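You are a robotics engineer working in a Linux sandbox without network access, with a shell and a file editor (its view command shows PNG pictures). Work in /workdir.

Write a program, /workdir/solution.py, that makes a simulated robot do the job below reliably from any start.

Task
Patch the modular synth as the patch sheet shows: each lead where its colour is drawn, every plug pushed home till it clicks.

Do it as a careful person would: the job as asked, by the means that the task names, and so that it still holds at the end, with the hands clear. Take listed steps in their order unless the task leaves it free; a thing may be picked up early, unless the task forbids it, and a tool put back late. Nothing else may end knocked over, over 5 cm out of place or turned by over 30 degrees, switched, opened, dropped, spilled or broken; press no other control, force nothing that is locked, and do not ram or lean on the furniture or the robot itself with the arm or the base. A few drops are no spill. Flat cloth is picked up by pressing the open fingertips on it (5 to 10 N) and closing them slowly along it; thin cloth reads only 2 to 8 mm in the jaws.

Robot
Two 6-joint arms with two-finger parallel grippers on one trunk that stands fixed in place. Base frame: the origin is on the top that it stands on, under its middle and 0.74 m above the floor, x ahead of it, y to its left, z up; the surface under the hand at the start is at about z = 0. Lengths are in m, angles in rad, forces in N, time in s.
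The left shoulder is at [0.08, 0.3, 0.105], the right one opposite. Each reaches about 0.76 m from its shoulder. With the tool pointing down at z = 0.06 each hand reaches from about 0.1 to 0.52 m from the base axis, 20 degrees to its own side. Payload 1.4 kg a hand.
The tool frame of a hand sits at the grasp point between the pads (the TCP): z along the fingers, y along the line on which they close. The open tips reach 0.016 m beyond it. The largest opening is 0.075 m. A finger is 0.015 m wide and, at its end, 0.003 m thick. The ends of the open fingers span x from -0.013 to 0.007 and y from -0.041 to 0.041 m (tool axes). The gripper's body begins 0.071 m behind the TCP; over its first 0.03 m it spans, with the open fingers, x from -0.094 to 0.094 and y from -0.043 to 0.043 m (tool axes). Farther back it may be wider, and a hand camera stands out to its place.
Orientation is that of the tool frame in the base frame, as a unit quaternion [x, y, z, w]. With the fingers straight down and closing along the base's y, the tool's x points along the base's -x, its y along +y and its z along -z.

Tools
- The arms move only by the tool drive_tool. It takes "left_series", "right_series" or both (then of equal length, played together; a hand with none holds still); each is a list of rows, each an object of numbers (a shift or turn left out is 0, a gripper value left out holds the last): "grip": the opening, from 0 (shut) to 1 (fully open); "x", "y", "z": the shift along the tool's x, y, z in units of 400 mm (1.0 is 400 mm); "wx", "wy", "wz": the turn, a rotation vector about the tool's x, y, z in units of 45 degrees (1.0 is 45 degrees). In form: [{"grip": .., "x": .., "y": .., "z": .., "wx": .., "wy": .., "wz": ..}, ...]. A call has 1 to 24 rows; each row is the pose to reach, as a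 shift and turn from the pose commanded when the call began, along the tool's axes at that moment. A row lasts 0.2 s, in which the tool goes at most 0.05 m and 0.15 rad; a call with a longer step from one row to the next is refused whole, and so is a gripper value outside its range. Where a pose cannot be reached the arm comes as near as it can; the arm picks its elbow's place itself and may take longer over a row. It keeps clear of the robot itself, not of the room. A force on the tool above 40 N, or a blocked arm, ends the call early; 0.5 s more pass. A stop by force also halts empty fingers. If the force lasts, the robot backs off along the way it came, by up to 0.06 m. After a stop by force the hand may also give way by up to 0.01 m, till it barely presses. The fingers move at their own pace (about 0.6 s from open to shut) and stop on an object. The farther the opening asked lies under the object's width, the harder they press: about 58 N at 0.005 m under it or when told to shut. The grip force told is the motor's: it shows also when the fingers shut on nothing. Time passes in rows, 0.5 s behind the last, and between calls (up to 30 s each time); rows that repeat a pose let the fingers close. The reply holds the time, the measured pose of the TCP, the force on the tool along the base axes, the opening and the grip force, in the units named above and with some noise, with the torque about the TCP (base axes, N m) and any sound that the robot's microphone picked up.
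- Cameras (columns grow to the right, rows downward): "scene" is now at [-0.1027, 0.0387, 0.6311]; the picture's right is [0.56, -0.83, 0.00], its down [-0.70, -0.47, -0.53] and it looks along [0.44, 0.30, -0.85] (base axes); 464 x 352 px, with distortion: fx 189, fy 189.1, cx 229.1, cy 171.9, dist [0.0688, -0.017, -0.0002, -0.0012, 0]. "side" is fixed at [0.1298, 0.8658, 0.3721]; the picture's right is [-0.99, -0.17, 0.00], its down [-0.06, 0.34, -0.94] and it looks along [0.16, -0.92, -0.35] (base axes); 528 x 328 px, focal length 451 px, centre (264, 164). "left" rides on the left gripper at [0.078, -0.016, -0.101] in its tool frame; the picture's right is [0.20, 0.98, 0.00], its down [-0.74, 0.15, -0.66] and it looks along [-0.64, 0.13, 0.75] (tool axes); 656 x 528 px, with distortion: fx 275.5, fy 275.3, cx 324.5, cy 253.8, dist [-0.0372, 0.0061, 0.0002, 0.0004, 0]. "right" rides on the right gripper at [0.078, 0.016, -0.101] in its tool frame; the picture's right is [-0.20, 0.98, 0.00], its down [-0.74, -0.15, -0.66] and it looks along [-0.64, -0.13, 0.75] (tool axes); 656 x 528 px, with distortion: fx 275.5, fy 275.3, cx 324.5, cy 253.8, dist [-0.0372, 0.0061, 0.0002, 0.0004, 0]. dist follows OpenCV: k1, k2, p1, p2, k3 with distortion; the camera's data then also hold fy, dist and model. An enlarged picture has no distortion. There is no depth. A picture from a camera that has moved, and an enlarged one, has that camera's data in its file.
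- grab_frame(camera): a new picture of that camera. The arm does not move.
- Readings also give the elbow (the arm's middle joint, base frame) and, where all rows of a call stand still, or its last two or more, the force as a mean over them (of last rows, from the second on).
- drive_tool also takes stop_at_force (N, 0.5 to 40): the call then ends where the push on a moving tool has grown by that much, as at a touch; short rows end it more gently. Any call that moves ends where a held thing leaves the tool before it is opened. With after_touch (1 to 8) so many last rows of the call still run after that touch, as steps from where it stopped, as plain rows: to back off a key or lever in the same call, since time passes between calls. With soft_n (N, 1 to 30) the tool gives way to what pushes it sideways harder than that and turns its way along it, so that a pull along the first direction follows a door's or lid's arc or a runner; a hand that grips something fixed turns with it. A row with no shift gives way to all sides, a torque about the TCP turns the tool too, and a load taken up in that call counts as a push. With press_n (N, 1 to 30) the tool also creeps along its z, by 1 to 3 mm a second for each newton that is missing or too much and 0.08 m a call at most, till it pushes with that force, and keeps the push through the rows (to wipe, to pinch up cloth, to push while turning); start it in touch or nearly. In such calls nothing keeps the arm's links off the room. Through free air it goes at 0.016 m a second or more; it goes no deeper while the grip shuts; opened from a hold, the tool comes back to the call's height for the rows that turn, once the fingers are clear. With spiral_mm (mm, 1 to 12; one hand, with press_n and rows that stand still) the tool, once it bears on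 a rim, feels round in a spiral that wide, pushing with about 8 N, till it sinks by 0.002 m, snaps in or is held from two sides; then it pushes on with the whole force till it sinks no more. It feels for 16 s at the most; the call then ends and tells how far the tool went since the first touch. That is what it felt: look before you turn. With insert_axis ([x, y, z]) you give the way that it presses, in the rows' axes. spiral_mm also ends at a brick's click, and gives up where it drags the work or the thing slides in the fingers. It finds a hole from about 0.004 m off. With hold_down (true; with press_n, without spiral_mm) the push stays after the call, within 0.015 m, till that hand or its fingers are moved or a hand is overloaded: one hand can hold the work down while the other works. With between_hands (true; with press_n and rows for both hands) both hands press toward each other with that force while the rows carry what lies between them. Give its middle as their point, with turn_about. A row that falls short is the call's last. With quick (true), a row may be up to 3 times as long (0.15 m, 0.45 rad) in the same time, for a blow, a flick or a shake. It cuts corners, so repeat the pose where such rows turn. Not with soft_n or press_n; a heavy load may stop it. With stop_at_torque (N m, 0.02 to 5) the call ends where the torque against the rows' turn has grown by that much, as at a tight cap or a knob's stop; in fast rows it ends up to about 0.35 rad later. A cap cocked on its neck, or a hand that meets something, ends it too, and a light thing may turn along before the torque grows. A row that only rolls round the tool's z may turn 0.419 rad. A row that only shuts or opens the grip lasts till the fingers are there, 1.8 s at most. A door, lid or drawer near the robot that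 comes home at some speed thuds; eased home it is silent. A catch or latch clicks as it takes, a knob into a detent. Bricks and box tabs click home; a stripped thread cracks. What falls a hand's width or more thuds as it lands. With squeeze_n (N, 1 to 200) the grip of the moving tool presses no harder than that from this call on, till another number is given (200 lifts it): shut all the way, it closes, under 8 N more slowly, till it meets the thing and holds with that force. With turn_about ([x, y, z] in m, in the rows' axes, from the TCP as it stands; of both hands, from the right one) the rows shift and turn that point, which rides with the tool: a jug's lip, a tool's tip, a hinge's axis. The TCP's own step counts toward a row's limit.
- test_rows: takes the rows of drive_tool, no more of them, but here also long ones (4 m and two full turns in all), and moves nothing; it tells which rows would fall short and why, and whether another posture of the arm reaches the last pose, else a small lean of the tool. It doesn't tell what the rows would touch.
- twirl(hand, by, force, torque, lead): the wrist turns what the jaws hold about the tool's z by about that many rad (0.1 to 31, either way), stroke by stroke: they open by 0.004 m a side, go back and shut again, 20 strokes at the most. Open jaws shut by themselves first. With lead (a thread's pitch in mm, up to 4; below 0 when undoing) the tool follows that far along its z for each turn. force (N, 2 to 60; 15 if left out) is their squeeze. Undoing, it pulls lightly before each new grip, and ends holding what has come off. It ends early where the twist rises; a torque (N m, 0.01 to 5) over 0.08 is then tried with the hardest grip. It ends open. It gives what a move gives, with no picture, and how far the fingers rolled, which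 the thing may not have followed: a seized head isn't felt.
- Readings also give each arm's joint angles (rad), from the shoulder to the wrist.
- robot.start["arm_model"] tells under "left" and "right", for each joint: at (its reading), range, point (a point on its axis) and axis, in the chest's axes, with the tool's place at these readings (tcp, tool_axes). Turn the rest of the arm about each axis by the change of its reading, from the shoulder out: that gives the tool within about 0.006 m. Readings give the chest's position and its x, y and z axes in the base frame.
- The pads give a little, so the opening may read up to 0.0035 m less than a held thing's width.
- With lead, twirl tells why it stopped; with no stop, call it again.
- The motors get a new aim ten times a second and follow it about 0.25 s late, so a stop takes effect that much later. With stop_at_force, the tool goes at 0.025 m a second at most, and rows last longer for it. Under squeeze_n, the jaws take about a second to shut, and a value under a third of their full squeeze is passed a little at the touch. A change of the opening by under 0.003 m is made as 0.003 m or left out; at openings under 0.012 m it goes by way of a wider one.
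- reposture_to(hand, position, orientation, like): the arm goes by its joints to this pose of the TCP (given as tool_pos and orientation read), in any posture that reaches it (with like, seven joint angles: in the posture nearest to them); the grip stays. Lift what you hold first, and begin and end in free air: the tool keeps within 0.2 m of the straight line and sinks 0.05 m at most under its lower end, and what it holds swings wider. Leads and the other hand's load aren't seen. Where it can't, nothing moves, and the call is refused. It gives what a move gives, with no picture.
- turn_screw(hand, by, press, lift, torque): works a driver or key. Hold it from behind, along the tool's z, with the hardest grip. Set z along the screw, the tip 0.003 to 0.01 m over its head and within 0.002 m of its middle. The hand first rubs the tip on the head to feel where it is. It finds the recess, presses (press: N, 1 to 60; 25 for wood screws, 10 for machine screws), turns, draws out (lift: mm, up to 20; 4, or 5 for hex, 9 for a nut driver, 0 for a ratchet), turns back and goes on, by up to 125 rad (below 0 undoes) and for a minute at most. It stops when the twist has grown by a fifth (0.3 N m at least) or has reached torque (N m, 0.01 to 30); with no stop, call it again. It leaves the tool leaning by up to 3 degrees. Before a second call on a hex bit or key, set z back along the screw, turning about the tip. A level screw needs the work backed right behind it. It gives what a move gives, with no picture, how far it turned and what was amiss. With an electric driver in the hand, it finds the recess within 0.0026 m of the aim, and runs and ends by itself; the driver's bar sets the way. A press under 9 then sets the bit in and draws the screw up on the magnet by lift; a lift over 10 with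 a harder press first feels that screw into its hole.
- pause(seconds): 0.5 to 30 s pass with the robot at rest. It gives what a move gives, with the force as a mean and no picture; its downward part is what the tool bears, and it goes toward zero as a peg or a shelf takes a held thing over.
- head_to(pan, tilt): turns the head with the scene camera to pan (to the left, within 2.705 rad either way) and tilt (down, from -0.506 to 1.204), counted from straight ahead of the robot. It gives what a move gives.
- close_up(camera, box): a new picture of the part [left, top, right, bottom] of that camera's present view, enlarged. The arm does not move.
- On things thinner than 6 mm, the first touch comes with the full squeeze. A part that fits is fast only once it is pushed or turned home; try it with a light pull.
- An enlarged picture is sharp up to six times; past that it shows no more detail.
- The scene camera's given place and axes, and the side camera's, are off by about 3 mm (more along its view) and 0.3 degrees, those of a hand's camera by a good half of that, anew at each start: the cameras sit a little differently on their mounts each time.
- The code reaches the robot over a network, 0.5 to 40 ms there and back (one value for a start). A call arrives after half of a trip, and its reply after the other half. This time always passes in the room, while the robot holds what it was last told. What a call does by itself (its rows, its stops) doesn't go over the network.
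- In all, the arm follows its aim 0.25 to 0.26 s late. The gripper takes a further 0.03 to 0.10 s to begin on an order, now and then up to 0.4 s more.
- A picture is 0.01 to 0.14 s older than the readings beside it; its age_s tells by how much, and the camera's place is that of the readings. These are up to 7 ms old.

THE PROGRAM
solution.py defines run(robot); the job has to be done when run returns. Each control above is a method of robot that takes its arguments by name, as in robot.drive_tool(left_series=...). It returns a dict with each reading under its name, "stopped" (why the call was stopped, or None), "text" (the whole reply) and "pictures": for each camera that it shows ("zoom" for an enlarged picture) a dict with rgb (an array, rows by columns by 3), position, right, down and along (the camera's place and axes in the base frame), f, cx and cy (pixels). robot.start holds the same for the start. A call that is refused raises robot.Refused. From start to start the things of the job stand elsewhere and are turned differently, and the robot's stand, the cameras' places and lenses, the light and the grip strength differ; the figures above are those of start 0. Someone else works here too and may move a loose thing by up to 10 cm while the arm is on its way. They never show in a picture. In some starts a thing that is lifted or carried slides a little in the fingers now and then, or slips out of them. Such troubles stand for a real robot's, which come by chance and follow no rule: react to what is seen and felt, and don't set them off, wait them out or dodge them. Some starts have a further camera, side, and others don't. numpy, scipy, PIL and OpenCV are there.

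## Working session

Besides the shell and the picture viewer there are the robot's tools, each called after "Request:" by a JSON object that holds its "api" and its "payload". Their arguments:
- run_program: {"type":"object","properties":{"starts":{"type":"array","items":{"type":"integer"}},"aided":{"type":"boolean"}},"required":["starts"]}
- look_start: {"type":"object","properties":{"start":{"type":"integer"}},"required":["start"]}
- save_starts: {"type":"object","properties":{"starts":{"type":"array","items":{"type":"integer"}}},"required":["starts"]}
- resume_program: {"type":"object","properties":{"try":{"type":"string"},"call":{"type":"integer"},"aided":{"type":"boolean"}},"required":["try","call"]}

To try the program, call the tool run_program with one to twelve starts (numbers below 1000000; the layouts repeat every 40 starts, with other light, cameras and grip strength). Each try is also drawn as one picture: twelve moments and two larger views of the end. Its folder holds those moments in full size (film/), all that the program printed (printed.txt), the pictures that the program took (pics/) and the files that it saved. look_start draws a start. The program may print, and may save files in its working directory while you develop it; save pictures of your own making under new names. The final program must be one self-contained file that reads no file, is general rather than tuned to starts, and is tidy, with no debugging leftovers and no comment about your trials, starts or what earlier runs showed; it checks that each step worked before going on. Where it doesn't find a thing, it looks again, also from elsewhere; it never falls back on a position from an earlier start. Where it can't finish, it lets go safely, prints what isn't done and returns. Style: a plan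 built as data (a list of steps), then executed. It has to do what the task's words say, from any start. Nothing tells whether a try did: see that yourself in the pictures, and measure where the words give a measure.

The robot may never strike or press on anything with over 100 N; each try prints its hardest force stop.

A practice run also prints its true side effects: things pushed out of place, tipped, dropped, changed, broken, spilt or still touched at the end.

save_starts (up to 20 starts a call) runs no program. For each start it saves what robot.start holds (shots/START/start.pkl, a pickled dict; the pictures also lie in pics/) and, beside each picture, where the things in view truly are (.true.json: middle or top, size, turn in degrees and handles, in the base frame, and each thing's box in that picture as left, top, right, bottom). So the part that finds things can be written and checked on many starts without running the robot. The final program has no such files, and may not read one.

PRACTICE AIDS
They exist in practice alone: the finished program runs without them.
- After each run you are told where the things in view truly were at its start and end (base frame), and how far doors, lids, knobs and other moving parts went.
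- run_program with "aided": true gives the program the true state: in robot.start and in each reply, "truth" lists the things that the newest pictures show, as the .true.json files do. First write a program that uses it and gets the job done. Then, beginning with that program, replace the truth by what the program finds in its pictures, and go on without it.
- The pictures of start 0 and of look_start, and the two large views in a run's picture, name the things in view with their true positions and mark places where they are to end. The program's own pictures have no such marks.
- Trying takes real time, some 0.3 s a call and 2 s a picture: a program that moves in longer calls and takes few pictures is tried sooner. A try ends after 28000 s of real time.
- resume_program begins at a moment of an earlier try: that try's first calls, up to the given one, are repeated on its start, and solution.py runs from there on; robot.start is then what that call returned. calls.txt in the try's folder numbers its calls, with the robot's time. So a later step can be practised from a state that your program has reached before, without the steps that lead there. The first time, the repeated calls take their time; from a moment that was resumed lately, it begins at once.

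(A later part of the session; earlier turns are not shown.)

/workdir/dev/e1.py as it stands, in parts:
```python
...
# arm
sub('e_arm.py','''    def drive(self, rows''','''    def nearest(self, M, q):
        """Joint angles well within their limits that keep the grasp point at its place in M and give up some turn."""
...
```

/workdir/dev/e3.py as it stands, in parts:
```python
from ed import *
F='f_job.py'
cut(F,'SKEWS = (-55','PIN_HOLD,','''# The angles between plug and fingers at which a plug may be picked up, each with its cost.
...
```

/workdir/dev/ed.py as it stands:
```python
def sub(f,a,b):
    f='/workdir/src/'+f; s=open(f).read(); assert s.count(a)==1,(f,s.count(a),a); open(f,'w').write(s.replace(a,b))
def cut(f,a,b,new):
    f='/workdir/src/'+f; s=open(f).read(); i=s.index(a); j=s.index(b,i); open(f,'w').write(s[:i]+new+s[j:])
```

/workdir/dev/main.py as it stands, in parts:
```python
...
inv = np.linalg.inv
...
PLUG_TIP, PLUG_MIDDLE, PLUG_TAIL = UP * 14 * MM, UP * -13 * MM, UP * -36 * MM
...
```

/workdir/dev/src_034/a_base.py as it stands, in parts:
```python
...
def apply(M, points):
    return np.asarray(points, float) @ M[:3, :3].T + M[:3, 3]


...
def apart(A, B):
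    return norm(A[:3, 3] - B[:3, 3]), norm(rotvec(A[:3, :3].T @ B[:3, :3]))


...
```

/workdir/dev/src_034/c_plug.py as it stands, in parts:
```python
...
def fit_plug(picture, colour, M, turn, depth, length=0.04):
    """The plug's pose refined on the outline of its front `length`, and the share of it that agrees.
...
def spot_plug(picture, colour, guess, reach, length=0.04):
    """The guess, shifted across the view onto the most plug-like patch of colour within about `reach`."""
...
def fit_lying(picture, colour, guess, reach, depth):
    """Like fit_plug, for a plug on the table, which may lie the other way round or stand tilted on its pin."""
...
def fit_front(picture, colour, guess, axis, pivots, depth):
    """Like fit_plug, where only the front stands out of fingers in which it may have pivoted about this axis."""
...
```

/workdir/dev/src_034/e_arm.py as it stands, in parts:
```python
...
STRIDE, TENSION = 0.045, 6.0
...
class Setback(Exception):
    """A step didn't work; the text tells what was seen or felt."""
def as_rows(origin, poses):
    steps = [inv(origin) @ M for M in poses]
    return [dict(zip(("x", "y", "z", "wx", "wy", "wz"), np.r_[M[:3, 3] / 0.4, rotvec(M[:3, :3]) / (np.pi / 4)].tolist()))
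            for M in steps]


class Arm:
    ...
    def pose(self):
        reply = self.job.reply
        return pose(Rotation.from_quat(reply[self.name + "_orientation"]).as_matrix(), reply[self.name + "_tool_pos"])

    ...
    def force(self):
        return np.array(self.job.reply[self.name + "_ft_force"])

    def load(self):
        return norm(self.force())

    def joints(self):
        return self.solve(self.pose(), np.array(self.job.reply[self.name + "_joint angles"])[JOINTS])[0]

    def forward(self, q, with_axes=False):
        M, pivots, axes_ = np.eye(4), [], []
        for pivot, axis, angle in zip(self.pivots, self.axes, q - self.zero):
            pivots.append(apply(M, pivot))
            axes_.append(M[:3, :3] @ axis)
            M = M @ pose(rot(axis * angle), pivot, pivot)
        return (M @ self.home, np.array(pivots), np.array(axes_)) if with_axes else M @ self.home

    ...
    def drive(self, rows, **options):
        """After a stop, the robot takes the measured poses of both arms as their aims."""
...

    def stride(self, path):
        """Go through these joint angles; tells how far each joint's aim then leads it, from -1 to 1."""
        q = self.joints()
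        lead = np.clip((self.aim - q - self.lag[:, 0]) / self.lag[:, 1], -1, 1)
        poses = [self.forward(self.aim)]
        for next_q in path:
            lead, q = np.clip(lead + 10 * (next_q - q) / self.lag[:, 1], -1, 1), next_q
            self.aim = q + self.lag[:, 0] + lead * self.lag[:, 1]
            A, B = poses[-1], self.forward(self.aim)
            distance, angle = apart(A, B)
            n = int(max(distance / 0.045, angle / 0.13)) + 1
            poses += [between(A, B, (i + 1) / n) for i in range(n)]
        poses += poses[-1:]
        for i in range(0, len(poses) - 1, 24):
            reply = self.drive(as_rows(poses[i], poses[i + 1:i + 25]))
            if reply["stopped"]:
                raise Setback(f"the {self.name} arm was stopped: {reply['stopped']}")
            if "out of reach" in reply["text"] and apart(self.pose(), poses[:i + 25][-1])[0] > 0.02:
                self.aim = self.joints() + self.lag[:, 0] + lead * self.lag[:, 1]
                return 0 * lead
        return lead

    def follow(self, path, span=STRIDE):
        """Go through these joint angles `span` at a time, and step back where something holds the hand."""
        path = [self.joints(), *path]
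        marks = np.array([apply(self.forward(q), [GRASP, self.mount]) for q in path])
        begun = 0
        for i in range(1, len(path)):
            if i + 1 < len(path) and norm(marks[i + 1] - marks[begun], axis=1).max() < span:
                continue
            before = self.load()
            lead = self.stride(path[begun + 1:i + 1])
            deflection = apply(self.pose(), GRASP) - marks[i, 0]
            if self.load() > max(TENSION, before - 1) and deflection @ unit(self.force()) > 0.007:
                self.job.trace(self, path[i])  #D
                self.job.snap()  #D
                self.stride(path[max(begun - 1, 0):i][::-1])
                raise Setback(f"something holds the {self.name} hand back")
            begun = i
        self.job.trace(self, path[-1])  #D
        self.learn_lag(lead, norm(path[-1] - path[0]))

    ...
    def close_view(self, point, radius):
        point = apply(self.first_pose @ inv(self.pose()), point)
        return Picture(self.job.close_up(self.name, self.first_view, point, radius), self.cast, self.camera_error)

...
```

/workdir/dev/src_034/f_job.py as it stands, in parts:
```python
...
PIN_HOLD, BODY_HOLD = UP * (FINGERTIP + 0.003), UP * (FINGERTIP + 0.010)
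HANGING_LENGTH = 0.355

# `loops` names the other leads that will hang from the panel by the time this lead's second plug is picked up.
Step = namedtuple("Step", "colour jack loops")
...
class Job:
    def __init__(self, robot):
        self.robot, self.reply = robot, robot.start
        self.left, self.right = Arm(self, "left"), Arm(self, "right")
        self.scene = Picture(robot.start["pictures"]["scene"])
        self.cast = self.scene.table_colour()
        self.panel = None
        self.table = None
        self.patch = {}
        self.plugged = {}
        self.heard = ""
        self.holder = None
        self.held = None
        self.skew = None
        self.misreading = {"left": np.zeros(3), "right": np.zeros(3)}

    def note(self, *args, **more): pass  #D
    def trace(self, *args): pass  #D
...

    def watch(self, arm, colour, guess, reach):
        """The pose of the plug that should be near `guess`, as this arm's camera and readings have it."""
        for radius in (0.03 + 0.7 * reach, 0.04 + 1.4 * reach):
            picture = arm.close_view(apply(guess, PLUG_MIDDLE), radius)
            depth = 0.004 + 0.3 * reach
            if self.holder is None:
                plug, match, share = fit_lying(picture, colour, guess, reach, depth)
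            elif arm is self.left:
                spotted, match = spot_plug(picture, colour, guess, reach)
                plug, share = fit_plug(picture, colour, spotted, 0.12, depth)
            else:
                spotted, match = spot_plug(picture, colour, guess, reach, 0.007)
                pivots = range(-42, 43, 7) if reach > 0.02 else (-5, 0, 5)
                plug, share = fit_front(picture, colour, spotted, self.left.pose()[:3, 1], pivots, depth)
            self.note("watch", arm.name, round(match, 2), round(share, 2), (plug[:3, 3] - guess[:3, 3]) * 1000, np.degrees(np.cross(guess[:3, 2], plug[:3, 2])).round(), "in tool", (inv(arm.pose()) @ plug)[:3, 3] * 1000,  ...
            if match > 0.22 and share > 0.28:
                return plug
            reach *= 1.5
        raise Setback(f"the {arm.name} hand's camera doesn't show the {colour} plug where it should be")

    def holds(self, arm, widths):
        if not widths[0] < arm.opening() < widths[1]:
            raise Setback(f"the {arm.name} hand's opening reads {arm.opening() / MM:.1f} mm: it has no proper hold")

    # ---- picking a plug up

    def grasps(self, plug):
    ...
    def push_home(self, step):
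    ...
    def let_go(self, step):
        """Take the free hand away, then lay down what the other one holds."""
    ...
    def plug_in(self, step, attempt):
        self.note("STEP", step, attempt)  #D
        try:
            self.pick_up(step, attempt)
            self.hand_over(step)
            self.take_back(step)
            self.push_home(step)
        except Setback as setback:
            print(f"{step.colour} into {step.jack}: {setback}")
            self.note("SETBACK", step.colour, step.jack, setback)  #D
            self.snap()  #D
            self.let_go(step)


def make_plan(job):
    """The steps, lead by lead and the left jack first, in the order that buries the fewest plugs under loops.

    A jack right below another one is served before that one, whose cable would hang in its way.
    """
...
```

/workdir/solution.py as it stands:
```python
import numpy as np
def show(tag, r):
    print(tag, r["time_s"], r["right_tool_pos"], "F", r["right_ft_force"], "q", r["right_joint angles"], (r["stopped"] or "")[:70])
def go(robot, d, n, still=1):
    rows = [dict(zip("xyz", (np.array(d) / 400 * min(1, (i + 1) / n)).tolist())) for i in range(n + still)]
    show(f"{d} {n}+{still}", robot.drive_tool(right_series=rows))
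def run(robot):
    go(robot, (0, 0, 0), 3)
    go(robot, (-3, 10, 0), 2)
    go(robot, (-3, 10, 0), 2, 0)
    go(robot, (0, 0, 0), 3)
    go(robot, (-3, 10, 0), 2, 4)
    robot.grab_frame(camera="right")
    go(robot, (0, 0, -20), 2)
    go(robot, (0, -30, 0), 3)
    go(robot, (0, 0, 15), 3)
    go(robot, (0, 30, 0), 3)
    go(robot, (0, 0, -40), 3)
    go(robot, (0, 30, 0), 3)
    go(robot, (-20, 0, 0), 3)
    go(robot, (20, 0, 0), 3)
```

```bash
cd /workdir/dev; cat build.py tr.py ed.py; python3 tr.py 034_start15 | head -80
```

```text
import glob,sys,re
src=''.join(open(f).read() for f in sorted(glob.glob('/workdir/src/[a-y]_*.py')))
open('/workdir/dev/main.py','w').write(src)
if len(sys.argv)>1:
    if sys.argv[1]=='final': src=''.join(l for l in src.splitlines(True) if not l.rstrip().endswith('#D'))
    else: src+=open('/workdir/src/z_debug.py').read()
    open('/workdir/solution.py','w').write(src.rstrip('\n')+'\n')
import sys,re
# tr.py run_start from to   (call numbers) | tr.py run_start  (steps and setbacks)
L=open(f'/workdir/runs/{sys.argv[1]}/trace.txt').read().split('\n')
def short(l):
    l=re.sub(r'\s+',' ',l).replace('[ ','[').replace(' ]',']').replace(', ',',').replace('0.','.').replace('Step(colour=','').replace('jack=','').replace("'",'')
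    return re.sub(r'^(\[\d+\]) [\d.]+',r'\1',l)[:int(sys.argv[4]) if len(sys.argv)>4 else 150]
for l in L:
    m=re.match(r'\[(\d+)\]',l)
    if not m: continue
    if len(sys.argv)>2:
        if int(sys.argv[2])<=int(m[1])<=int(sys.argv[3]): print(short(l))
    elif re.search('STEP|SETBACK|lost|draw out|UNSEATED|plan',l): print(short(l.split('loops')[0])[:110])
def sub(f,a,b):
    f='/workdir/src/'+f; s=open(f).read(); assert s.count(a)==1,(f,s.count(a),a); open(f,'w').write(s.replace(a,b))
def cut(f,a,b,new):
    f='/workdir/src/'+f; s=open(f).read(); i=s.index(a); j=s.index(b,i); open(f,'w').write(s[:i]+new+s[j:])
[11] plan [filter out,filter cutoff,wobbler sine,output in,sequencer pitch,oscillator pitch,oscillator pulse,f
[11] STEP green,filter out,
[42] SETBACK green filter out the right arm was stopped: stopped in row 5 (right hand): the arm was blocked; t
[71] STEP green,filter out,
[92] draw out [.21 .175 .006]
[121] SETBACK green filter out the right hands camera doesnt show the green plug where it should be
[152] STEP green,filter out,
[183] SETBACK green filter out the right arm was stopped: stopped in row 5 (right hand): the arm was blocked; 
[217] STEP green,filter out,
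[235] draw out [.24 .215 .006]
[261] SETBACK green filter out the right arm was stopped: stopped in row 5 (right hand): the arm was blocked; 
[291] STEP blue,filter cutoff,
[324] SETBACK blue filter cutoff the right arm was stopped: stopped in row 5 (right hand): the arm was blocked
[357] STEP blue,filter cutoff,
[392] SETBACK blue filter cutoff the right arm was stopped: stopped in row 5 (right hand): the arm was blocked
[425] STEP blue,filter cutoff,
[457] SETBACK blue filter cutoff the right hands camera doesnt show the blue plug where it should be
[498] STEP blue,filter cutoff,
[535] SETBACK blue filter cutoff the right arm was stopped: stopped in row 5 (right hand): the arm was blocked
[574] STEP blue,wobbler sine,
[606] SETBACK blue wobbler sine the right arm was stopped: stopped in row 5 (right hand): the arm was blocked;
[646] STEP blue,wobbler sine,
[678] SETBACK blue wobbler sine the right arm was stopped: stopped in row 3 (right hand): the arm was blocked;
[710] STEP blue,wobbler sine,
[742] SETBACK blue wobbler sine the right arm was stopped: stopped in row 5 (right hand): the arm was blocked;
[782] STEP blue,wobbler sine,
[814] SETBACK blue wobbler sine the right arm was stopped: stopped in row 4 (right hand): the arm was blocked;
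[844] STEP green,output in,
[874] SETBACK green output in the right arm was stopped: stopped in row 5 (right hand): the arm was blocked; t
[907] STEP green,output in,
[938] SETBACK green output in the right arm was stopped: stopped in row 5 (right hand): the arm was blocked; t
[971] STEP green,output in,
[1005] SETBACK green output in the right arm was stopped: stopped in row 5 (right hand): the arm was blocked; 
[1033] STEP green,output in,
[1056] SETBACK green output in the left arm was stopped: stopped in row 15 (left hand): the force on the tool 
[1068] STEP yellow,sequencer pitch,
[1129] SETBACK yellow sequencer pitch the plug lay awkwardly and goes to a freer place first
[1151] STEP yellow,sequencer pitch,
[1182] SETBACK yellow sequencer pitch the right arm was stopped: stopped in row 5 (right hand): the arm was bl
[1212] STEP yellow,sequencer pitch,
[1231] draw out [.235 .21 .006]
[1258] SETBACK yellow sequencer pitch the right arm was stopped: stopped in row 5 (right hand): the arm was bl
[1287] STEP yellow,sequencer pitch,
[1319] SETBACK yellow sequencer pitch the right arm was stopped: stopped in row 5 (right hand): the arm was bl
[1347] STEP yellow,oscillator pitch,
[1381] SETBACK yellow oscillator pitch the right arm was stopped: stopped in row 4 (right hand): the arm was b
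[1412] STEP yellow,oscillator pitch,
[1443] SETBACK yellow oscillator pitch the right arm was stopped: stopped in row 4 (right hand): the arm was b
[1475] STEP yellow,oscillator pitch,
[1510] SETBACK yellow oscillator pitch the right arm was stopped: stopped in row 4 (right hand): the arm was b
[1543] STEP yellow,oscillator pitch,
[1576] SETBACK yellow oscillator pitch the right arm was stopped: stopped in row 6 (right hand): the arm was b
[1605] STEP red,oscillator pulse,
[1625] draw out [.21 .055 .006]
[1650] SETBACK red oscillator pulse the right arm was stopped: stopped in row 5 (right hand): the arm was bloc
[1686] STEP red,oscillator pulse,
[1716] SETBACK red oscillator pulse the right arm was stopped: stopped in row 5 (right hand): the arm was bloc
[1750] STEP red,oscillator pulse,
[1783] SETBACK red oscillator pulse the right arm was stopped: stopped in row 5 (right hand): the arm was bloc
[1817] STEP red,oscillator pulse,
[1849] SETBACK red oscillator pulse the right arm was stopped: stopped in row 6 (right hand): the arm was bloc
[1885] STEP red,filter in,
[1902] draw out [.21 .055 .006]
[1929] SETBACK red filter in the right arm was stopped: stopped in row 3 (right hand): the arm was blocked; th
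[1967] STEP red,filter in,
[1987] draw out [.21 .055 .006]
[2013] SETBACK red filter in the right arm was stopped: stopped in row 5 (right hand): the arm was blocked; th
[2050] STEP red,filter in,
[2080] SETBACK red filter in the right arm was stopped: stopped in row 5 (right hand): the arm was blocked; th
[2114] STEP red,filter in,
[2143] SETBACK red filter in the right arm was stopped: stopped in row 5 (right hand): the arm was blocked; th
[2183] STEP green,filter out,
[2216] SETBACK green filter out the right arm was stopped: stopped in row 5 (right hand): the arm was blocked;
[2251] STEP green,filter out,
[2270] draw out [.255 .275 .006]
[2297] SETBACK green filter out the right arm was stopped: stopped in row 5 (right hand): the arm was blocked;
[2328] STEP green,filter out,
[2359] SETBACK green filter out the right arm was stopped: stopped in row 5 (right hand): the arm was blocked;
[2395] STEP blue,filter cutoff,
[2413] draw out [.21 .16 .006]
```

```bash
cd /workdir/dev; python3 tr.py 034_start15 0 72 230; sed -n 1,50p /workdir/runs/034_start15/calls.txt | cut -c1-200; cat st6.py; python3 st6.py 034
```

```text
[2] left [.357 .294 .134] err [-1.3,1.1,-4.5] F [3.4,.0,.8] w .075
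[2] route right 1 .063
[3] right [.3 -.246 .199] err [.2,-6.0,-.7] F [.7,.8,1.7] w .075
[3] route left 1 .086
[4] left [.299 .449 .204] err [-1.2,-.7,4.5] F [1.6,.2,2.1] w .075
[7] synth .6 [.434 .162 .06]
[7] <001> panel at [.423 .158 .075] -1.1
[11] plan [filter out,filter cutoff,wobbler sine,output in,sequencer pitch,oscillator pitch,oscillator pulse,filter in]
[11] STEP green,filter out,loops=(blue,)) 0
[12] synth .57 [.421 .158 .074]
[12] <002> panel at [.423 .158 .075] -1.3
[21] <003> plugs green [.87,.83] [(([.325,.214]),(-78.0),([[.,-55.,.,.]])),(([.288,.206]),(-84.0),([[.,-55.,.,.]]))]
[22] grip left .022 .0223
[22] route left 1 .032
[23] left [.28 .238 .078] err [-.4,.6,.7] F [.1,.0,.7] w .0223
[24] <004> watch left .83 1.0 [.4 -4.3 -.5] [-. -. 1.] in tool [1.5 38.6 8.6]
[26] left [.32 .233 .034] err [-.0,.5,-.0] F [-2.7,-.1,-.7] w .0223
[27] <005> watch left .87 1.0 [2. .4 -.] [-. -. .] in tool [-2.7 1.8 37.3]
[28] left [.318 .233 .019] err [-3.8,.3,4.5] F [-2.6,3.2,6.6] w .0221
[29] grip left 0 .0103
[31] left [.282 .234 .078] err [1.0,-.5,-.6] F [.4,.8,-1.0] w .0103
[31] route left 1 .033
[37] left [.292 .093 .196] err [-1.7,-1.2,-1.5] F [1.6,.0,-.9] w .0103
[38] grip right .018 .0183
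[38] route right 1 .06
[39] right [.253 .007 .185] err [-3.5,1.0,-1.7] F [.0,-1.6,.9] w .0183
[40] <006> watch right .0 .0 [.381 -.613 -.156] [. . .] in tool [-5.5 -2.5 7.8]
[41] <007> watch right .47 .73 [-26.1 18.7 6.] [. -. .] in tool [-25.5 63. 75.3]
[42] SETBACK green filter out the right arm was stopped: stopped in row 5 (right hand): the arm was blocked; the commanded pose is now the measured one
[43] <008> snap
[44] grip right .026 .0262
[46] right [.223 -.009 .236] err [-.7,1.4,4.6] F [.6,2.1,1.9] w .0262 stops so far: 1
[46] route right 1 .063
[54] right [.299 -.234 .197] err [-1.1,5.5,-3.2] F [-.7,.2,-2.2] w .0262 stops so far: 1
[55] left [.285 .115 .215] err [-.0,-1.1,.7] F [-.6,-.9,-1.5] w .0103 stops so far: 1
[55] lay down [.23 .195 .006] [-.1 -.565 -.819] [-.183 -.983 -.004]
[55] route left 1 .042
[60] left [.232 .206 .087] err [-.2,1.0,-.7] F [-.1,-.1,.6] w .0103 stops so far: 1
[61] left [.232 .205 .028] err [-.2,-.1,.3] F [-.3,-.1,1.5] w .0103 stops so far: 1
[62] grip left .026 .0262
[64] left [.238 .23 .085] err [2.0,-.3,.9] F [1.3,-.4,-1.3] w .0262 stops so far: 1
[64] route left 1 .04
[71] left [.299 .45 .201] err [-.8,-.4,.8] F [.0,.0,-1.4] w .0262 stops so far: 1
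[71] STEP green,filter out,loops=(blue,)) 1
[72] synth .57 [.421 .158 .074]
[72] <009> panel at [.423 .158 .075] -1.3
1 1.4 s drive_tool
2 2.3 s drive_tool
3 5.3 s drive_tool
4 8.4 s drive_tool
5 9.6 s head_to
6 9.6 s grab_frame
7 9.6 s close_up
8 10.2 s close_up
9 10.2 s close_up
10 10.3 s close_up
11 10.5 s close_up
12 14.2 s close_up
13 14.6 s close_up
14 14.7 s close_up
15 14.7 s close_up
16 15.8 s test_rows
17 15.8 s test_rows
18 15.8 s test_rows
19 16.1 s test_rows
20 16.2 s test_rows
21 16.2 s test_rows
22 17.5 s drive_tool
23 22.7 s drive_tool
24 22.7 s close_up
25 24.1 s drive_tool
26 25.1 s drive_tool
27 25.1 s close_up
28 26.5 s drive_tool
29 27.6 s drive_tool
30 28.9 s drive_tool
31 30.1 s drive_tool
32 31.6 s drive_tool
33 32.8 s drive_tool
34 33.9 s drive_tool
35 35.0 s drive_tool
36 36.2 s drive_tool
37 37.1 s drive_tool
38 38.4 s drive_tool
39 42.4 s drive_tool
40 42.4 s close_up
41 42.8 s close_up
42 45.2 s drive_tool
43 45.2 s close_up
44 46.6 s drive_tool
45 47.9 s drive_tool
46 48.9 s drive_tool
47 50.0 s drive_tool
48 51.1 s drive_tool
49 52.3 s drive_tool
50 53.4 s drive_tool
import re,glob,sys,numpy as np
# first right/left hand-over offsets per run
for f in sorted(sum((glob.glob(f'/workdir/runs/{r}_start*/trace.txt') for r in sys.argv[1:]),[])):
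    L=open(f).read().split('\n'); i=next(i for i,l in enumerate(L) if 'watch right' in l)
    W=[l for l in L[i:i+3] if 'watch right' in l]
    print(f.split('/')[3],' | '.join(re.sub(r'\s+',' ',w.split('watch right')[1]) for w in W[:1] if float(w.split('watch right')[1].split()[1])>0.28) or '   2nd '+re.sub(r'\s+',' ',W[1].split('watch right')[1]))
034_start12  0.7 0.83 [ 4.2 12.6 -14.7] [-0. 0. -0.] in tool [12.1 -4.9 85.2]
034_start13  0.71 0.85 [ 4.9 8.2 -10.6] [-0. 0. -0.] in tool [ 4. -6. 79.9]
034_start14  0.68 0.86 [-15.6 6.5 16. ] [ 0. -0. 0.] in tool [-2.2 26.8 69.2]
034_start15    2nd  0.47 0.73 [-26.1 18.7 60. ] [ 0. -0. 0.] in tool [-25.5 63. 75.3]
034_start16  0.73 0.85 [ 2.9 8.4 -5.7] [ 0. -0. 0.] in tool [ 4. 1.4 79.1]
034_start17  0.69 0.86 [-5.8 -0.5 11.7] [ 0. -0. 0.] in tool [-7.9 14.9 69.2]
034_start18  0.66 0.84 [ 12.4 8.8 -16. ] [-0. 0. -0.] in tool [ 7.1 -10.6 83.7]
034_start19  0.67 0.7 [ 15.5 3.6 -10.6] [ 0. -0. 0.] in tool [ -3.8 -11.6 80.3]
034_start20  0.63 0.87 [-6.7 -4. 10.4] [-0. 0. -0.] in tool [-11.6 7.4 61.9]
034_start21  0.69 0.82 [ 8.5 8.5 -19.4] [ 0. -0. -0.] in tool [ 11.4 -14. 80.9]
034_start22  0.66 0.83 [ 13.2 -0.5 -22.1] [-4. 2. -5.] in tool [ 8.9 -17.1 77.1]
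034_start23  0.69 0.85 [-7.4 16.9 1.2] [-0. 0. -0.] in tool [ 5.3 13.9 82.2]
```

```bash
cd /workdir/dev; cat > st7.py <<'EOF'
import re,glob,sys,numpy as np
def vec(s): return np.array([float(x) for x in s.split()])
seen=set()
for f in sorted(sum((glob.glob(f'/workdir/runs/{r}_start*/trace.txt') for r in sys.argv[1:]),[]))[::-1]:
    s=f.split('/')[3].split('start')[1]
    if s in seen: continue
    L=open(f).read().split('\n')
    try:
        P=vec(re.search(r'panel at \[(.*?)\]',next(l for l in L if 'panel at' in l))[1])
        i=next(i for i,l in enumerate(L) if 'watch right' in l and float(l.split('watch right')[1].split()[1])>0.5)
        R=vec(re.search(r'watch right \S+ \S+ \[(.*?)\]',L[i])[1])
    except StopIteration: continue
    seen.add(s)
    out=f'{s:>3} R {R.round().astype(int)}'
    try:
        j=next(j for j,l in enumerate(L) if j>i and 'watch left' in l)
        out+=' L '+' '.join(re.search(r'watch left \S+ \S+ (\[.*?\]) (\[.*?\])',L[j]).groups())
        k=next(k for k,l in enumerate(L) if re.search(r' panel \d',l))
        P=vec(re.search(r'panel at \[(.*?)\]',[l for l in L[:k] if 'panel at' in l][-1])[1])
        m=re.search(r' panel (\S+) (\S+) \[(.*?)\] \[(.*?)\]',L[k])
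        tip=re.search(r'tip (\[.*?\])',L[k+1])[1]
        out+=f' panel {((vec(m[3])-P)*1000).round().astype(int)} slope {np.degrees(np.arccos(vec(m[4])[2])):.0f} tip {tip}'
    except Exception as e: pass
    print(re.sub(r'\s+',' ',out))
EOF
python3 st7.py 034 030 029 027 026; cat ../src/b_panel.py
```

```text
 23 R [-7 17 1] L [-1.2 5.2 -3.4] [-3. -1. 2.] panel [ -5 -10 18] slope 50 tip [-10.8 -7.5 42.9]
 22 R [ 13 0 -22] L [-1.6 -6.6 -6.8] [0. 0. 2.] panel [-3 2 1] slope 45 tip [ 0.2 -1.6 55.6]
 21 R [ 8 8 -19] L [ -3.6 5.5 -12.7] [1. 0. 1.] panel [-2 7 12] slope 47 tip [ 3.3 -6.3 46.8]
 20 R [-7 -4 10] L [ 9.1 -2. 0.6] [-2. -0. 3.] panel [-14 -4 -16] slope 38 tip [ 1.8 10.5 67.7]
 19 R [ 16 4 -11] L [-4.8 9.3 -5.8] [-2. -0. -5.] panel [-3 -6 7] slope 46 tip [-6.7 -5.8 48.1]
 18 R [ 12 9 -16] L [ -3.2 2.2 -10.8] [-0. -0. 2.] panel [-2 -9 12] slope 47 tip [-6.9 -7.9 46. ]
 17 R [-6 0 12] L [-1.4 1.6 4.4] [ 0. 0. -0.] panel [ 0 -8 -10] slope 43 tip [-6.8 2.4 61.9]
 16 R [ 3 8 -6] L [-4.5 2.7 -5.5] [-0. -0. 1.] panel [-5 -4 10] slope 47 tip [-4.6 -7.3 43.9]
 15 R [-26 19 60] L [-2. -7.7 -1.2] [-1. 0. 0.] panel [ 6 -1 6] slope 46 tip [ -2.6 -11.8 54.3]
 14 R [-16 6 16] L [6.2 5.1 9.6] [-1. -0. 1.] panel [ 1 2 -4] slope 45 tip [ 4.1 2.1 57.7]
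 13 R [ 5 8 -11] L [-6.6 7.3 -9.6] [-1. -0. 2.] panel [-6 -9 14] slope 48 tip [-8.6 -5.6 46.1]
 12 R [ 4 13 -15] L [ 2.2 4.6 -17. ] [-5. -1. 4.] panel [ 4 -8 2] slope 46 tip [ 1. -0.1 56.1]
 81 R [-2 6 -7] L [-6.6 6.7 -3.8] [-0. -0. 0.] panel [-4 3 13] slope 47 tip [ 3.1 -5.3 47.4]
 65 R [-4 2 2] L [-7. -2.2 10.9] [ 2. 1. -3.] panel [ 2 -1 2] slope 45 tip [ -6.1 -10.4 54.7]
 51 R [-10 10 -2] L [-5.7 7.9 -2.8] [-1. -0. -1.] panel [ 0 -4 15] slope 48 tip [-4.6 -9.6 48.3]
 49 R [-2 10 -8] L [-5.1 9.9 1.1] [-1. -0. -0.] panel [ 0 -6 21] slope 49 tip [ -6.3 -15.1 42.8]
 48 R [-6 0 10] L [ 2.6 10.6 12.9] [ 1. 0. -4.] panel [ 9 7 -11] slope 43 tip [ 4.1 -4.3 68.5]
 47 R [-7 0 20] L [8.5 1.4 5. ] [-3. -1. 4.] panel [ 1 1 -10] slope 45 tip [ 5.6 1.6 60.7]
 42 R [2 1 6] L [ 6.5 -3.1 4. ] [2. 0. 3.] panel [ -3 8 -18] slope 41 tip [ 2. 7.7 61.4]
 37 R [ 16 2 -27] L [-7. 1.7 -7.4] [ 1. 0. -1.] panel [ 0 -9 8] slope 46 tip [-10.7 -7.6 49.1]
 31 R [ 6 -1 -16] L [ 0. 9.3 -10. ] [-2. -0. 3.] panel [-5 0 -6] slope 44 tip [ 0.9 0.5 55.4]
 27 R [ 5 -3 -11] L [-5.6 7.5 -9.6] [-1. -0. -1.] panel [-5 -3 -4] slope 44 tip [-0.3 4.5 52.3]
 8 R [-6 2 7] L [-0.7 7.1 6.9] [ 1.9 0.5 -4. ] panel [ 4 9 -10] slope 43 tip [ 8.6 -1.3 63.4]
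 7 R [-9 1 23] L [12.2 0.4 5.6] [-2.9 -0.7 3.6] panel [ 5 4 -12] slope 45 tip [ 4.1 -3. 65.5]
 45 R [ -6 -12 10] L [ 5.2 -7.9 7.1] [-0.108 -0.02 1.376] panel [ 3 0 -22] slope 41 tip [-2. 3.9 72. ]
 44 R [-16 5 20] L [-5.4 5.9 5.6] [-0.3 -0.1 -1.8] panel [ 7 3 10] slope 48 tip [ 0.2 -13.2 56.5]
 41 R [-1 8 -4] L [-2.9 1.5 -1.2] [-0.474 -0.116 0.454] panel [ 5 -1 11] slope 47 tip [ 1. -7.8 53.8]
 10 R [ 8 7 -12] L [-6.6 7. -4.7] [ 0.946 0.22 -0.484] panel [ 4 -3 4] slope 46 tip [-1.7 -6.5 56.8]
 5 R [-8 -7 7] L [ 3.8 -2. 8.3] [-0.977 -0.199 1.087] panel [ -8 1 -22] slope 41 tip [ 0.7 16.6 63.8]
 4 R [-12 4 17] L [-5. 3. 4.8] [ 0.3 0.1 -1.8] panel [-1 -1 13] slope 47 tip [-0.5 -6.2 46.3]
 2 R [-4 -1 3] L [ 4.1 -4. 7.5] [1.4 0.3 1.9] panel [ 3 5 -19] slope 41 tip [ 3.8 7.1 69.1]
 1 R [-4 6 -5] L [-5.1 5.9 -5.5] [-0.792 -0.162 0.043] panel [ 6 0 12] slope 47 tip [ 2.9 -10.1 54.5]
# ---------------------------------------------------------------- the panel and its drawing on the sheet
# Panel frame: origin in the middle of the face, x to the right, y up the slope, z out of it. Layout in mm.

JACKS = {
    "sequencer pitch": (-123, -6), "oscillator pitch": (-67, -6), "filter cutoff": (11, -6),
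    "wobbler sine": (67, -6), "sequencer gate": (-101, -42), "oscillator sub": (-69.5, -42),
    "oscillator pulse": (-42.5, -42), "filter in": (-13.5, -42), "filter out": (13.5, -42),
    "wobbler ramp": (56, -42), "output in": (112, -42),
}
MODULES = range(-112, 113, 56)
KNOBS = [(u, 32) for u in MODULES]
SCREWS = [(u + du, v) for u in MODULES for du in (-21, 21) for v in (-61, 61)]
PANEL_SLOPE, PANEL_HEIGHT = 45, 0.0754
JACK_RADIUS = 5.7


def on_panel(uv, height=0.0):
    uv = np.asarray(uv, float) * MM
    return np.concatenate([uv, np.full(uv.shape[:-1] + (1,), height)], -1)


def is_dark(u):
    return (abs(u) > 28) & (abs(u) < 84)


def facing_robot(place, slope):
    """A panel frame at this place that leans back from the robot."""
    up = rot([0, -np.radians(slope), 0])[:, 0]
    return pose(np.c_[[0, -1, 0], up, np.cross([0, -1, 0], up)], place)


def panel_edges():
    """Rows of (u, v, direction toward the light side, weight) along the edges on the panel."""
    edges = []
    for u in (-84, -28, 28, 84):
        side = 1 if is_dark(u - 1) else -1
        edges += [(u + 0.4 * side, v, side, 0, 1.0) for v in range(-60, 61, 3)]
    for u in range(-136, 137, 3):
        if not is_dark(u - 2) and not is_dark(u + 2):
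            edges += [(u, -64, 0, 1, 0.5), (u, 64, 0, -1, 0.5)]
    for (u, v), radius, n in [(c, JACK_RADIUS, 16) for c in JACKS.values()] + [(c, 2.3, 8) for c in SCREWS]:
        side = -1 if is_dark(u) else 1
        for a in np.arange(n) * 2 * np.pi / n:
            edges.append((u + radius * np.cos(a), v + radius * np.sin(a), side * np.cos(a), side * np.sin(a), 1.0))
    return np.array(edges)


def panel_grid(cell, margin=0):
    half_u, half_v = 146 + margin, 70 + margin
    return np.dstack(np.meshgrid(np.arange(-half_u, half_u, cell) + cell / 2,
                                 np.arange(half_v, -half_v, -cell) - cell / 2))


def panel_image(cell, on_paper):
    grid = panel_grid(cell)
    u, v = grid[..., 0], grid[..., 1]
    image = np.where(is_dark(u), 0.15, 1.0)
    image[(abs(u) > 140) | (abs(v) > 64)] = 1.25 if on_paper else 0.15
    for centre in JACKS.values():
        image[norm(grid - centre, axis=2) < JACK_RADIUS] = 0.7
    for centre in KNOBS:
        image[norm(grid - centre, axis=2) < 9] = 0.35 if on_paper else 0.1
    return image.astype(np.float32)


def search_panel(picture, guess, reach, turns, scales, on_paper=False, cell=2.0):
    """The best match of the panel's pattern within `reach` mm of the guess, and its score."""
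    def slopes(image):
        image = cv2.GaussianBlur(image, (0, 0), 1.0)
        return cv2.Sobel(image, -1, 1, 0) / 8, cv2.Sobel(image, -1, 0, 1) / 8

    grey = cv2.GaussianBlur(np.log(picture.grey + 12), (0, 0), 0.8)
    pattern = slopes(panel_image(cell, on_paper))
    weight, n = np.hypot(*pattern), int(reach / cell)
    grid = panel_grid(cell, n * cell)
    best, best_score = guess, -1
    for turn in turns:
        M = guess @ pose(rot(UP * np.radians(turn)))
        for scale in scales:
            seen = slopes(sample(grey, picture.project(apply(M, on_panel(grid * scale))), np.nan))
            strength = np.hypot(*seen) + 0.06
            match = sum(cv2.matchTemplate(np.nan_to_num(s / strength), p, cv2.TM_CCORR) for s, p in zip(seen, pattern))
            match /= cv2.matchTemplate(np.where(np.isnan(strength), 0.15, 1).astype(np.float32), weight, cv2.TM_CCORR)
            _, score, _, (i, j) = cv2.minMaxLoc(match)
            if score > best_score:
                middle = apply(M, on_panel(np.array([i - n, n - j]) * cell * scale))
                best = pose(M[:3, :3], picture.position + (middle - picture.position) / scale)
                best_score = score
    return best, best_score


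def fit_panel(picture, M):
    """The panel's pose refined on its edges, and the share of the edges in view that agree with it."""
    grey = cv2.GaussianBlur(picture.grey, (0, 0), 0.6)
    edges = panel_edges()
    points, normals = on_panel(edges[:, :2]), on_panel(edges[:, 2:4])
    rows = np.arange(len(edges))
    for span in (7, 5, 3, 2, 1.2, 1.0):
        t, dt = np.linspace(-span, span, 41, retstep=True)
        profile = sample(grey, picture.project(apply(M, points[:, None] + normals[:, None] * t[:, None])), np.nan)
        in_view = ~np.isnan(profile).any(1)
        profile = np.nan_to_num(profile)
        rise = np.gradient(ndi.gaussian_filter1d(profile, 0.3 / dt, axis=1, mode="nearest"), axis=1) / dt
        i = np.clip((rise * np.exp(-0.5 * (t / span) ** 2)).argmax(1), 1, 39)
        before, peak, after = rise[rows, i - 1], rise[rows, i], rise[rows, i + 1]
        contrast = peak / (profile.mean(1) + 20)
        seen = in_view & (peak >= before) & (peak >= after) & (contrast > 0.04)
        offset = t[i] + dt * np.clip(0.5 * (before - after) / np.minimum(before - 2 * peak + after, -1e-6), -1, 1)
        found = points + normals * offset[:, None]
        hit = picture.project(apply(M, found))
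        along = picture.project(apply(M, found + 0.3 * np.cross(normals, UP))) - hit
        across = along[:, ::-1] * [1, -1] / (norm(along, axis=1, keepdims=True) + 1e-9) / picture.scale(M[:3, 3])
        trust = seen * edges[:, 4] * np.clip(contrast / 0.15, 0, 1)

        def residuals(M):
            return ((picture.project(apply(M, points)) - hit) * across).sum(1)

        M = solve_pose(M, residuals, lambda e: trust / (1 + (4 * e / span) ** 2) ** 2, [1e3] * 3 + [10] * 3)
    return M, np.sum(seen & (abs(residuals(M)) < 0.4)) / (in_view.sum() + 30)


def read_sheet(picture, panel):
    """{colour: its two jacks} as the sheet behind the synth shows it, or None if it can't be read for sure."""
    above = apply(panel, on_panel((0, 190), -0.02))
    matches = [search_panel(picture, facing_robot(above, slope), 170, (-8, -4, 0, 4, 8),
                            np.arange(0.96, 1.35, 0.05), on_paper=True) for slope in (60, 75)]
    drawing = max(matches, key=lambda match: match[1])[0]
    grid = panel_grid(0.5, 8)
    uv = picture.project(apply(drawing, on_panel(grid)))
    names, places = list(JACKS), np.array(list(JACKS.values()), float)
    patch, discs, jacks = {}, [], []
    for colour in COLOURS:
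        thickness = ndi.distance_transform_edt(sample(picture.tint(colour), uv) > 0.4)
        thickness[(abs(grid[..., 1] + 24) > 32)] = 0
        labels, count = ndi.label(thickness > max(7, 0.75 * thickness.max()))
        found = [grid[labels == k + 1].mean(0) for k in range(count)]
        nearest = [norm(places - disc, axis=1).argmin() for disc in found]
        if count == 2:
            patch[colour] = [names[k] for k in nearest]
            discs += found
            jacks += nearest
        elif count:
            return None
    if len(set(jacks)) < max(len(jacks), 6):
        return None
    H = cv2.findHomography(np.array(discs), places[jacks])[0]
    if H is None or norm(cv2.perspectiveTransform(np.array([discs]), H)[0] - places[jacks], axis=1).max() > 3:
        return None
    return patch
```

```bash
cd /workdir/dev; cat > e35.py <<'EOF'
from ed import *
cut('e_arm.py','    def stride(self, path):','    def follow(self','''    def stride(self, path):
        """Go through these joint angles; tells how far each joint's aim then leads it, from -1 to 1."""
        q, aims = self.joints(), [self.aim]
        lead = np.clip((self.aim - q - self.lag[:, 0]) / self.lag[:, 1], -1, 1)
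        for next_q in path:
            lead, q = np.clip(lead + 10 * (next_q - q) / self.lag[:, 1], -1, 1), next_q
            aim = q + self.lag[:, 0] + lead * self.lag[:, 1]
            distance, angle = apart(self.forward(aims[-1]), self.forward(aim))
            aims += list(np.linspace(aims[-1], aim, int(max(distance / 0.04, angle / 0.12)) + 2)[1:])
        aims += aims[-1:]
        for i in range(1, len(aims), 24):
            poses = [self.forward(aim) for aim in [self.aim, *aims[i:i + 24]]]
            self.aim = aims[:i + 24][-1]
            reply = self.drive(as_rows(poses[0], poses[1:]))
            arrived = apart(self.pose(), poses[-1])[0] < 0.02
            if reply["stopped"]:
                # An arm may be called blocked although it has arrived and nothing presses on it.
                if "blocked" not in reply["stopped"] or not arrived or self.load() > TENSION:
                    raise Setback(f"the {self.name} arm was stopped: {reply['stopped']}")
                self.job.note("called blocked", self.name, self.force())  #D
                lead = 0 * lead
            elif "out of reach" in reply["text"] and not arrived:
                self.aim = self.joints() + self.lag[:, 0] + lead * self.lag[:, 1]
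                return 0 * lead
        return lead

''')
cut('f_job.py','    def watch(self, arm, colour, guess, reach):','    def holds(self','''    def watch(self, arm, colour, guess, reach):
        """The pose of the plug that should be near `guess`, as this arm's camera and readings have it."""
        sights = []
        for radius in (0.03 + 0.7 * reach, 0.04 + 1.6 * reach):
            picture = arm.close_view(apply(guess, PLUG_MIDDLE), radius)
            depth = 0.004 + 0.3 * reach
            if self.holder is None:
                plug, match, share = fit_lying(picture, colour, guess, reach, depth)
            elif arm is self.left:
                spotted, match = spot_plug(picture, colour, guess, reach)
                plug, share = fit_plug(picture, colour, spotted, 0.12, depth)
            else:
                spotted, match = spot_plug(picture, colour, guess, reach, 0.007)
                pivots = range(-42, 43, 7) if reach > 0.02 else (-5, 0, 5)
                plug, share = fit_front(picture, colour, spotted, self.left.pose()[:3, 1], pivots, depth)
            self.note("watch", arm.name, round(match, 2), round(share, 2), (plug[:3, 3] - guess[:3, 3]) * 1000, np.degrees(np.cross(guess[:3, 2], plug[:3, 2])).round(), "in tool", (inv(arm.pose()) @ plug)[:3, 3] * 1000, picture=picture, plug=plug)  #D
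            if match > 0.22 and share > 0.5:
                return plug
            if match > 0.22 and share > 0.28:
                sights.append((share, plug))
            reach *= 1.5
        if not sights:
            raise Setback(f"the {arm.name} hand's camera doesn't show the {colour} plug where it should be")
        return max(sights, key=lambda sight: sight[0])[1]

''')
EOF
python3 e35.py; python3 build.py dev; grep -h "watch" /workdir/runs/034_start{12,13,14,16,17,18,19,20,21,22,23}/trace.txt | awk '{s=$7; if (s<0.5) c[$5]++; n[$5]++} END {for (k in n) print k, n[k], c[k]}'; grep -h "watch" /workdir/runs/034_start{12,13,14,16,17,18,19,20,21,22,23}/trace.txt | awk '$7<0.5' | cut -c1-150
```

```text
left 545 17
right 297 
[713] 720.2 <145> watch left 0.45 0.4 [ -0.   15.1 -10. ] [1. 0. 3.] in tool [46.4  7.1 39.6]
[715] 721.8 <146> watch left 0.39 0.22 [0.5 0.3 4.8] [-3. -1.  5.] in tool [10.  -5.  36.2]
[716] 721.8 <147> watch left 0.42 0.26 [1.  0.2 5.2] [-4. -1.  5.] in tool [ 9.5 -5.1 36.4]
[294] 310.1 <059> watch left 0.41 0.47 [ 1.   7.4 -5.5] [-35.  41.   4.] in tool [ 15.4 -10.1  38.4]
[299] 316.2 <060> watch left 0.45 0.43 [ 0.5  5.2 -4.9] [ 36. -11.   6.] in tool [36.2 -1.4 36.7]
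[577] 579.8 <117> watch left 0.4 0.19 [ 6.4 -2.8 15.1] [20. -9.  2.] in tool [-10.4   5.2  71.8]
[578] 579.8 <118> watch left 0.43 0.29 [17.9 -7.  13.1] [ 3. -1. -4.] in tool [-14.6  12.8  80.7]
[581] 582.6 <119> watch left -0.0 0.0 [ 0.14  -0.141  0.363] [0. 0. 0.] in tool [ -5.4 -23.4  34.5]
[614] 617.0 <126> watch left 0.43 0.19 [ 3.8 -1.8  9.6] [ 24. -11.  -2.] in tool [-14.    7.   70.1]
[615] 617.0 <127> watch left 0.47 0.19 [ 2.  -3.6  8.1] [ 24. -11.  -2.] in tool [-15.8   4.7  70.2]
[246] 243.0 <049> watch left 0.23 0.36 [ 2.3 -2.6  1.7] [-1. -0. -1.] in tool [-6.9  3.8 36.7]
[423] 428.6 <084> watch left 0.61 0.28 [-1.8  1.2  1.1] [-2. -1.  1.] in tool [-11.2 -20.   31.8]
[292] 298.1 <056> watch left 0.55 0.25 [-1.   0.8 -1.6] [1. 3. 4.] in tool [-35.   -2.4  95.8]
[293] 298.1 <057> watch left 0.51 0.2 [ 7.2  7.2 -8.5] [ 22. -24.   8.] in tool [-44.9  -1.  103.3]
[321] 321.6 <062> watch left 0.55 0.49 [ 0.1  8.5 -5.1] [2. 0. 4.] in tool [-11.5  16.   44.6]
[323] 322.9 <063> watch left 0.44 0.49 [-5.7  7.9 -9.4] [1. 5. 7.] in tool [-14.2  13.1  42.1]
[325] 324.5 <064> watch left 0.6 0.39 [ 1.9  7.7 -1.2] [ 21. -18.   3.] in tool [-22.7  10.   42.3]
```

```bash
cd /workdir/dev; cat > e36.py <<'EOF'
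from ed import *
sub('f_job.py','''            self.push_home(step)
        except Setback as setback:''','''            self.push_home(step)
            self.setbacks = 0
        except Setback as setback:''')
sub('f_job.py','''            self.let_go(step)


def make_plan''','''            self.let_go(step)
            self.setbacks += 1
        if self.setbacks >= PATIENCE:
            raise Setback(f"{PATIENCE} attempts in a row brought no plug home")


def make_plan''')
sub('f_job.py','''        self.skew = None
''','''        self.skew = None
        self.setbacks = 0
''')
sub('f_job.py','''HANGING_LENGTH = 0.355
''','''HANGING_LENGTH = 0.355
PATIENCE = 20
''')
EOF
python3 e36.py; python3 build.py dev; python3 -c "import ast;ast.parse(open('/workdir/solution.py').read())"
```

```text
(no output)
```

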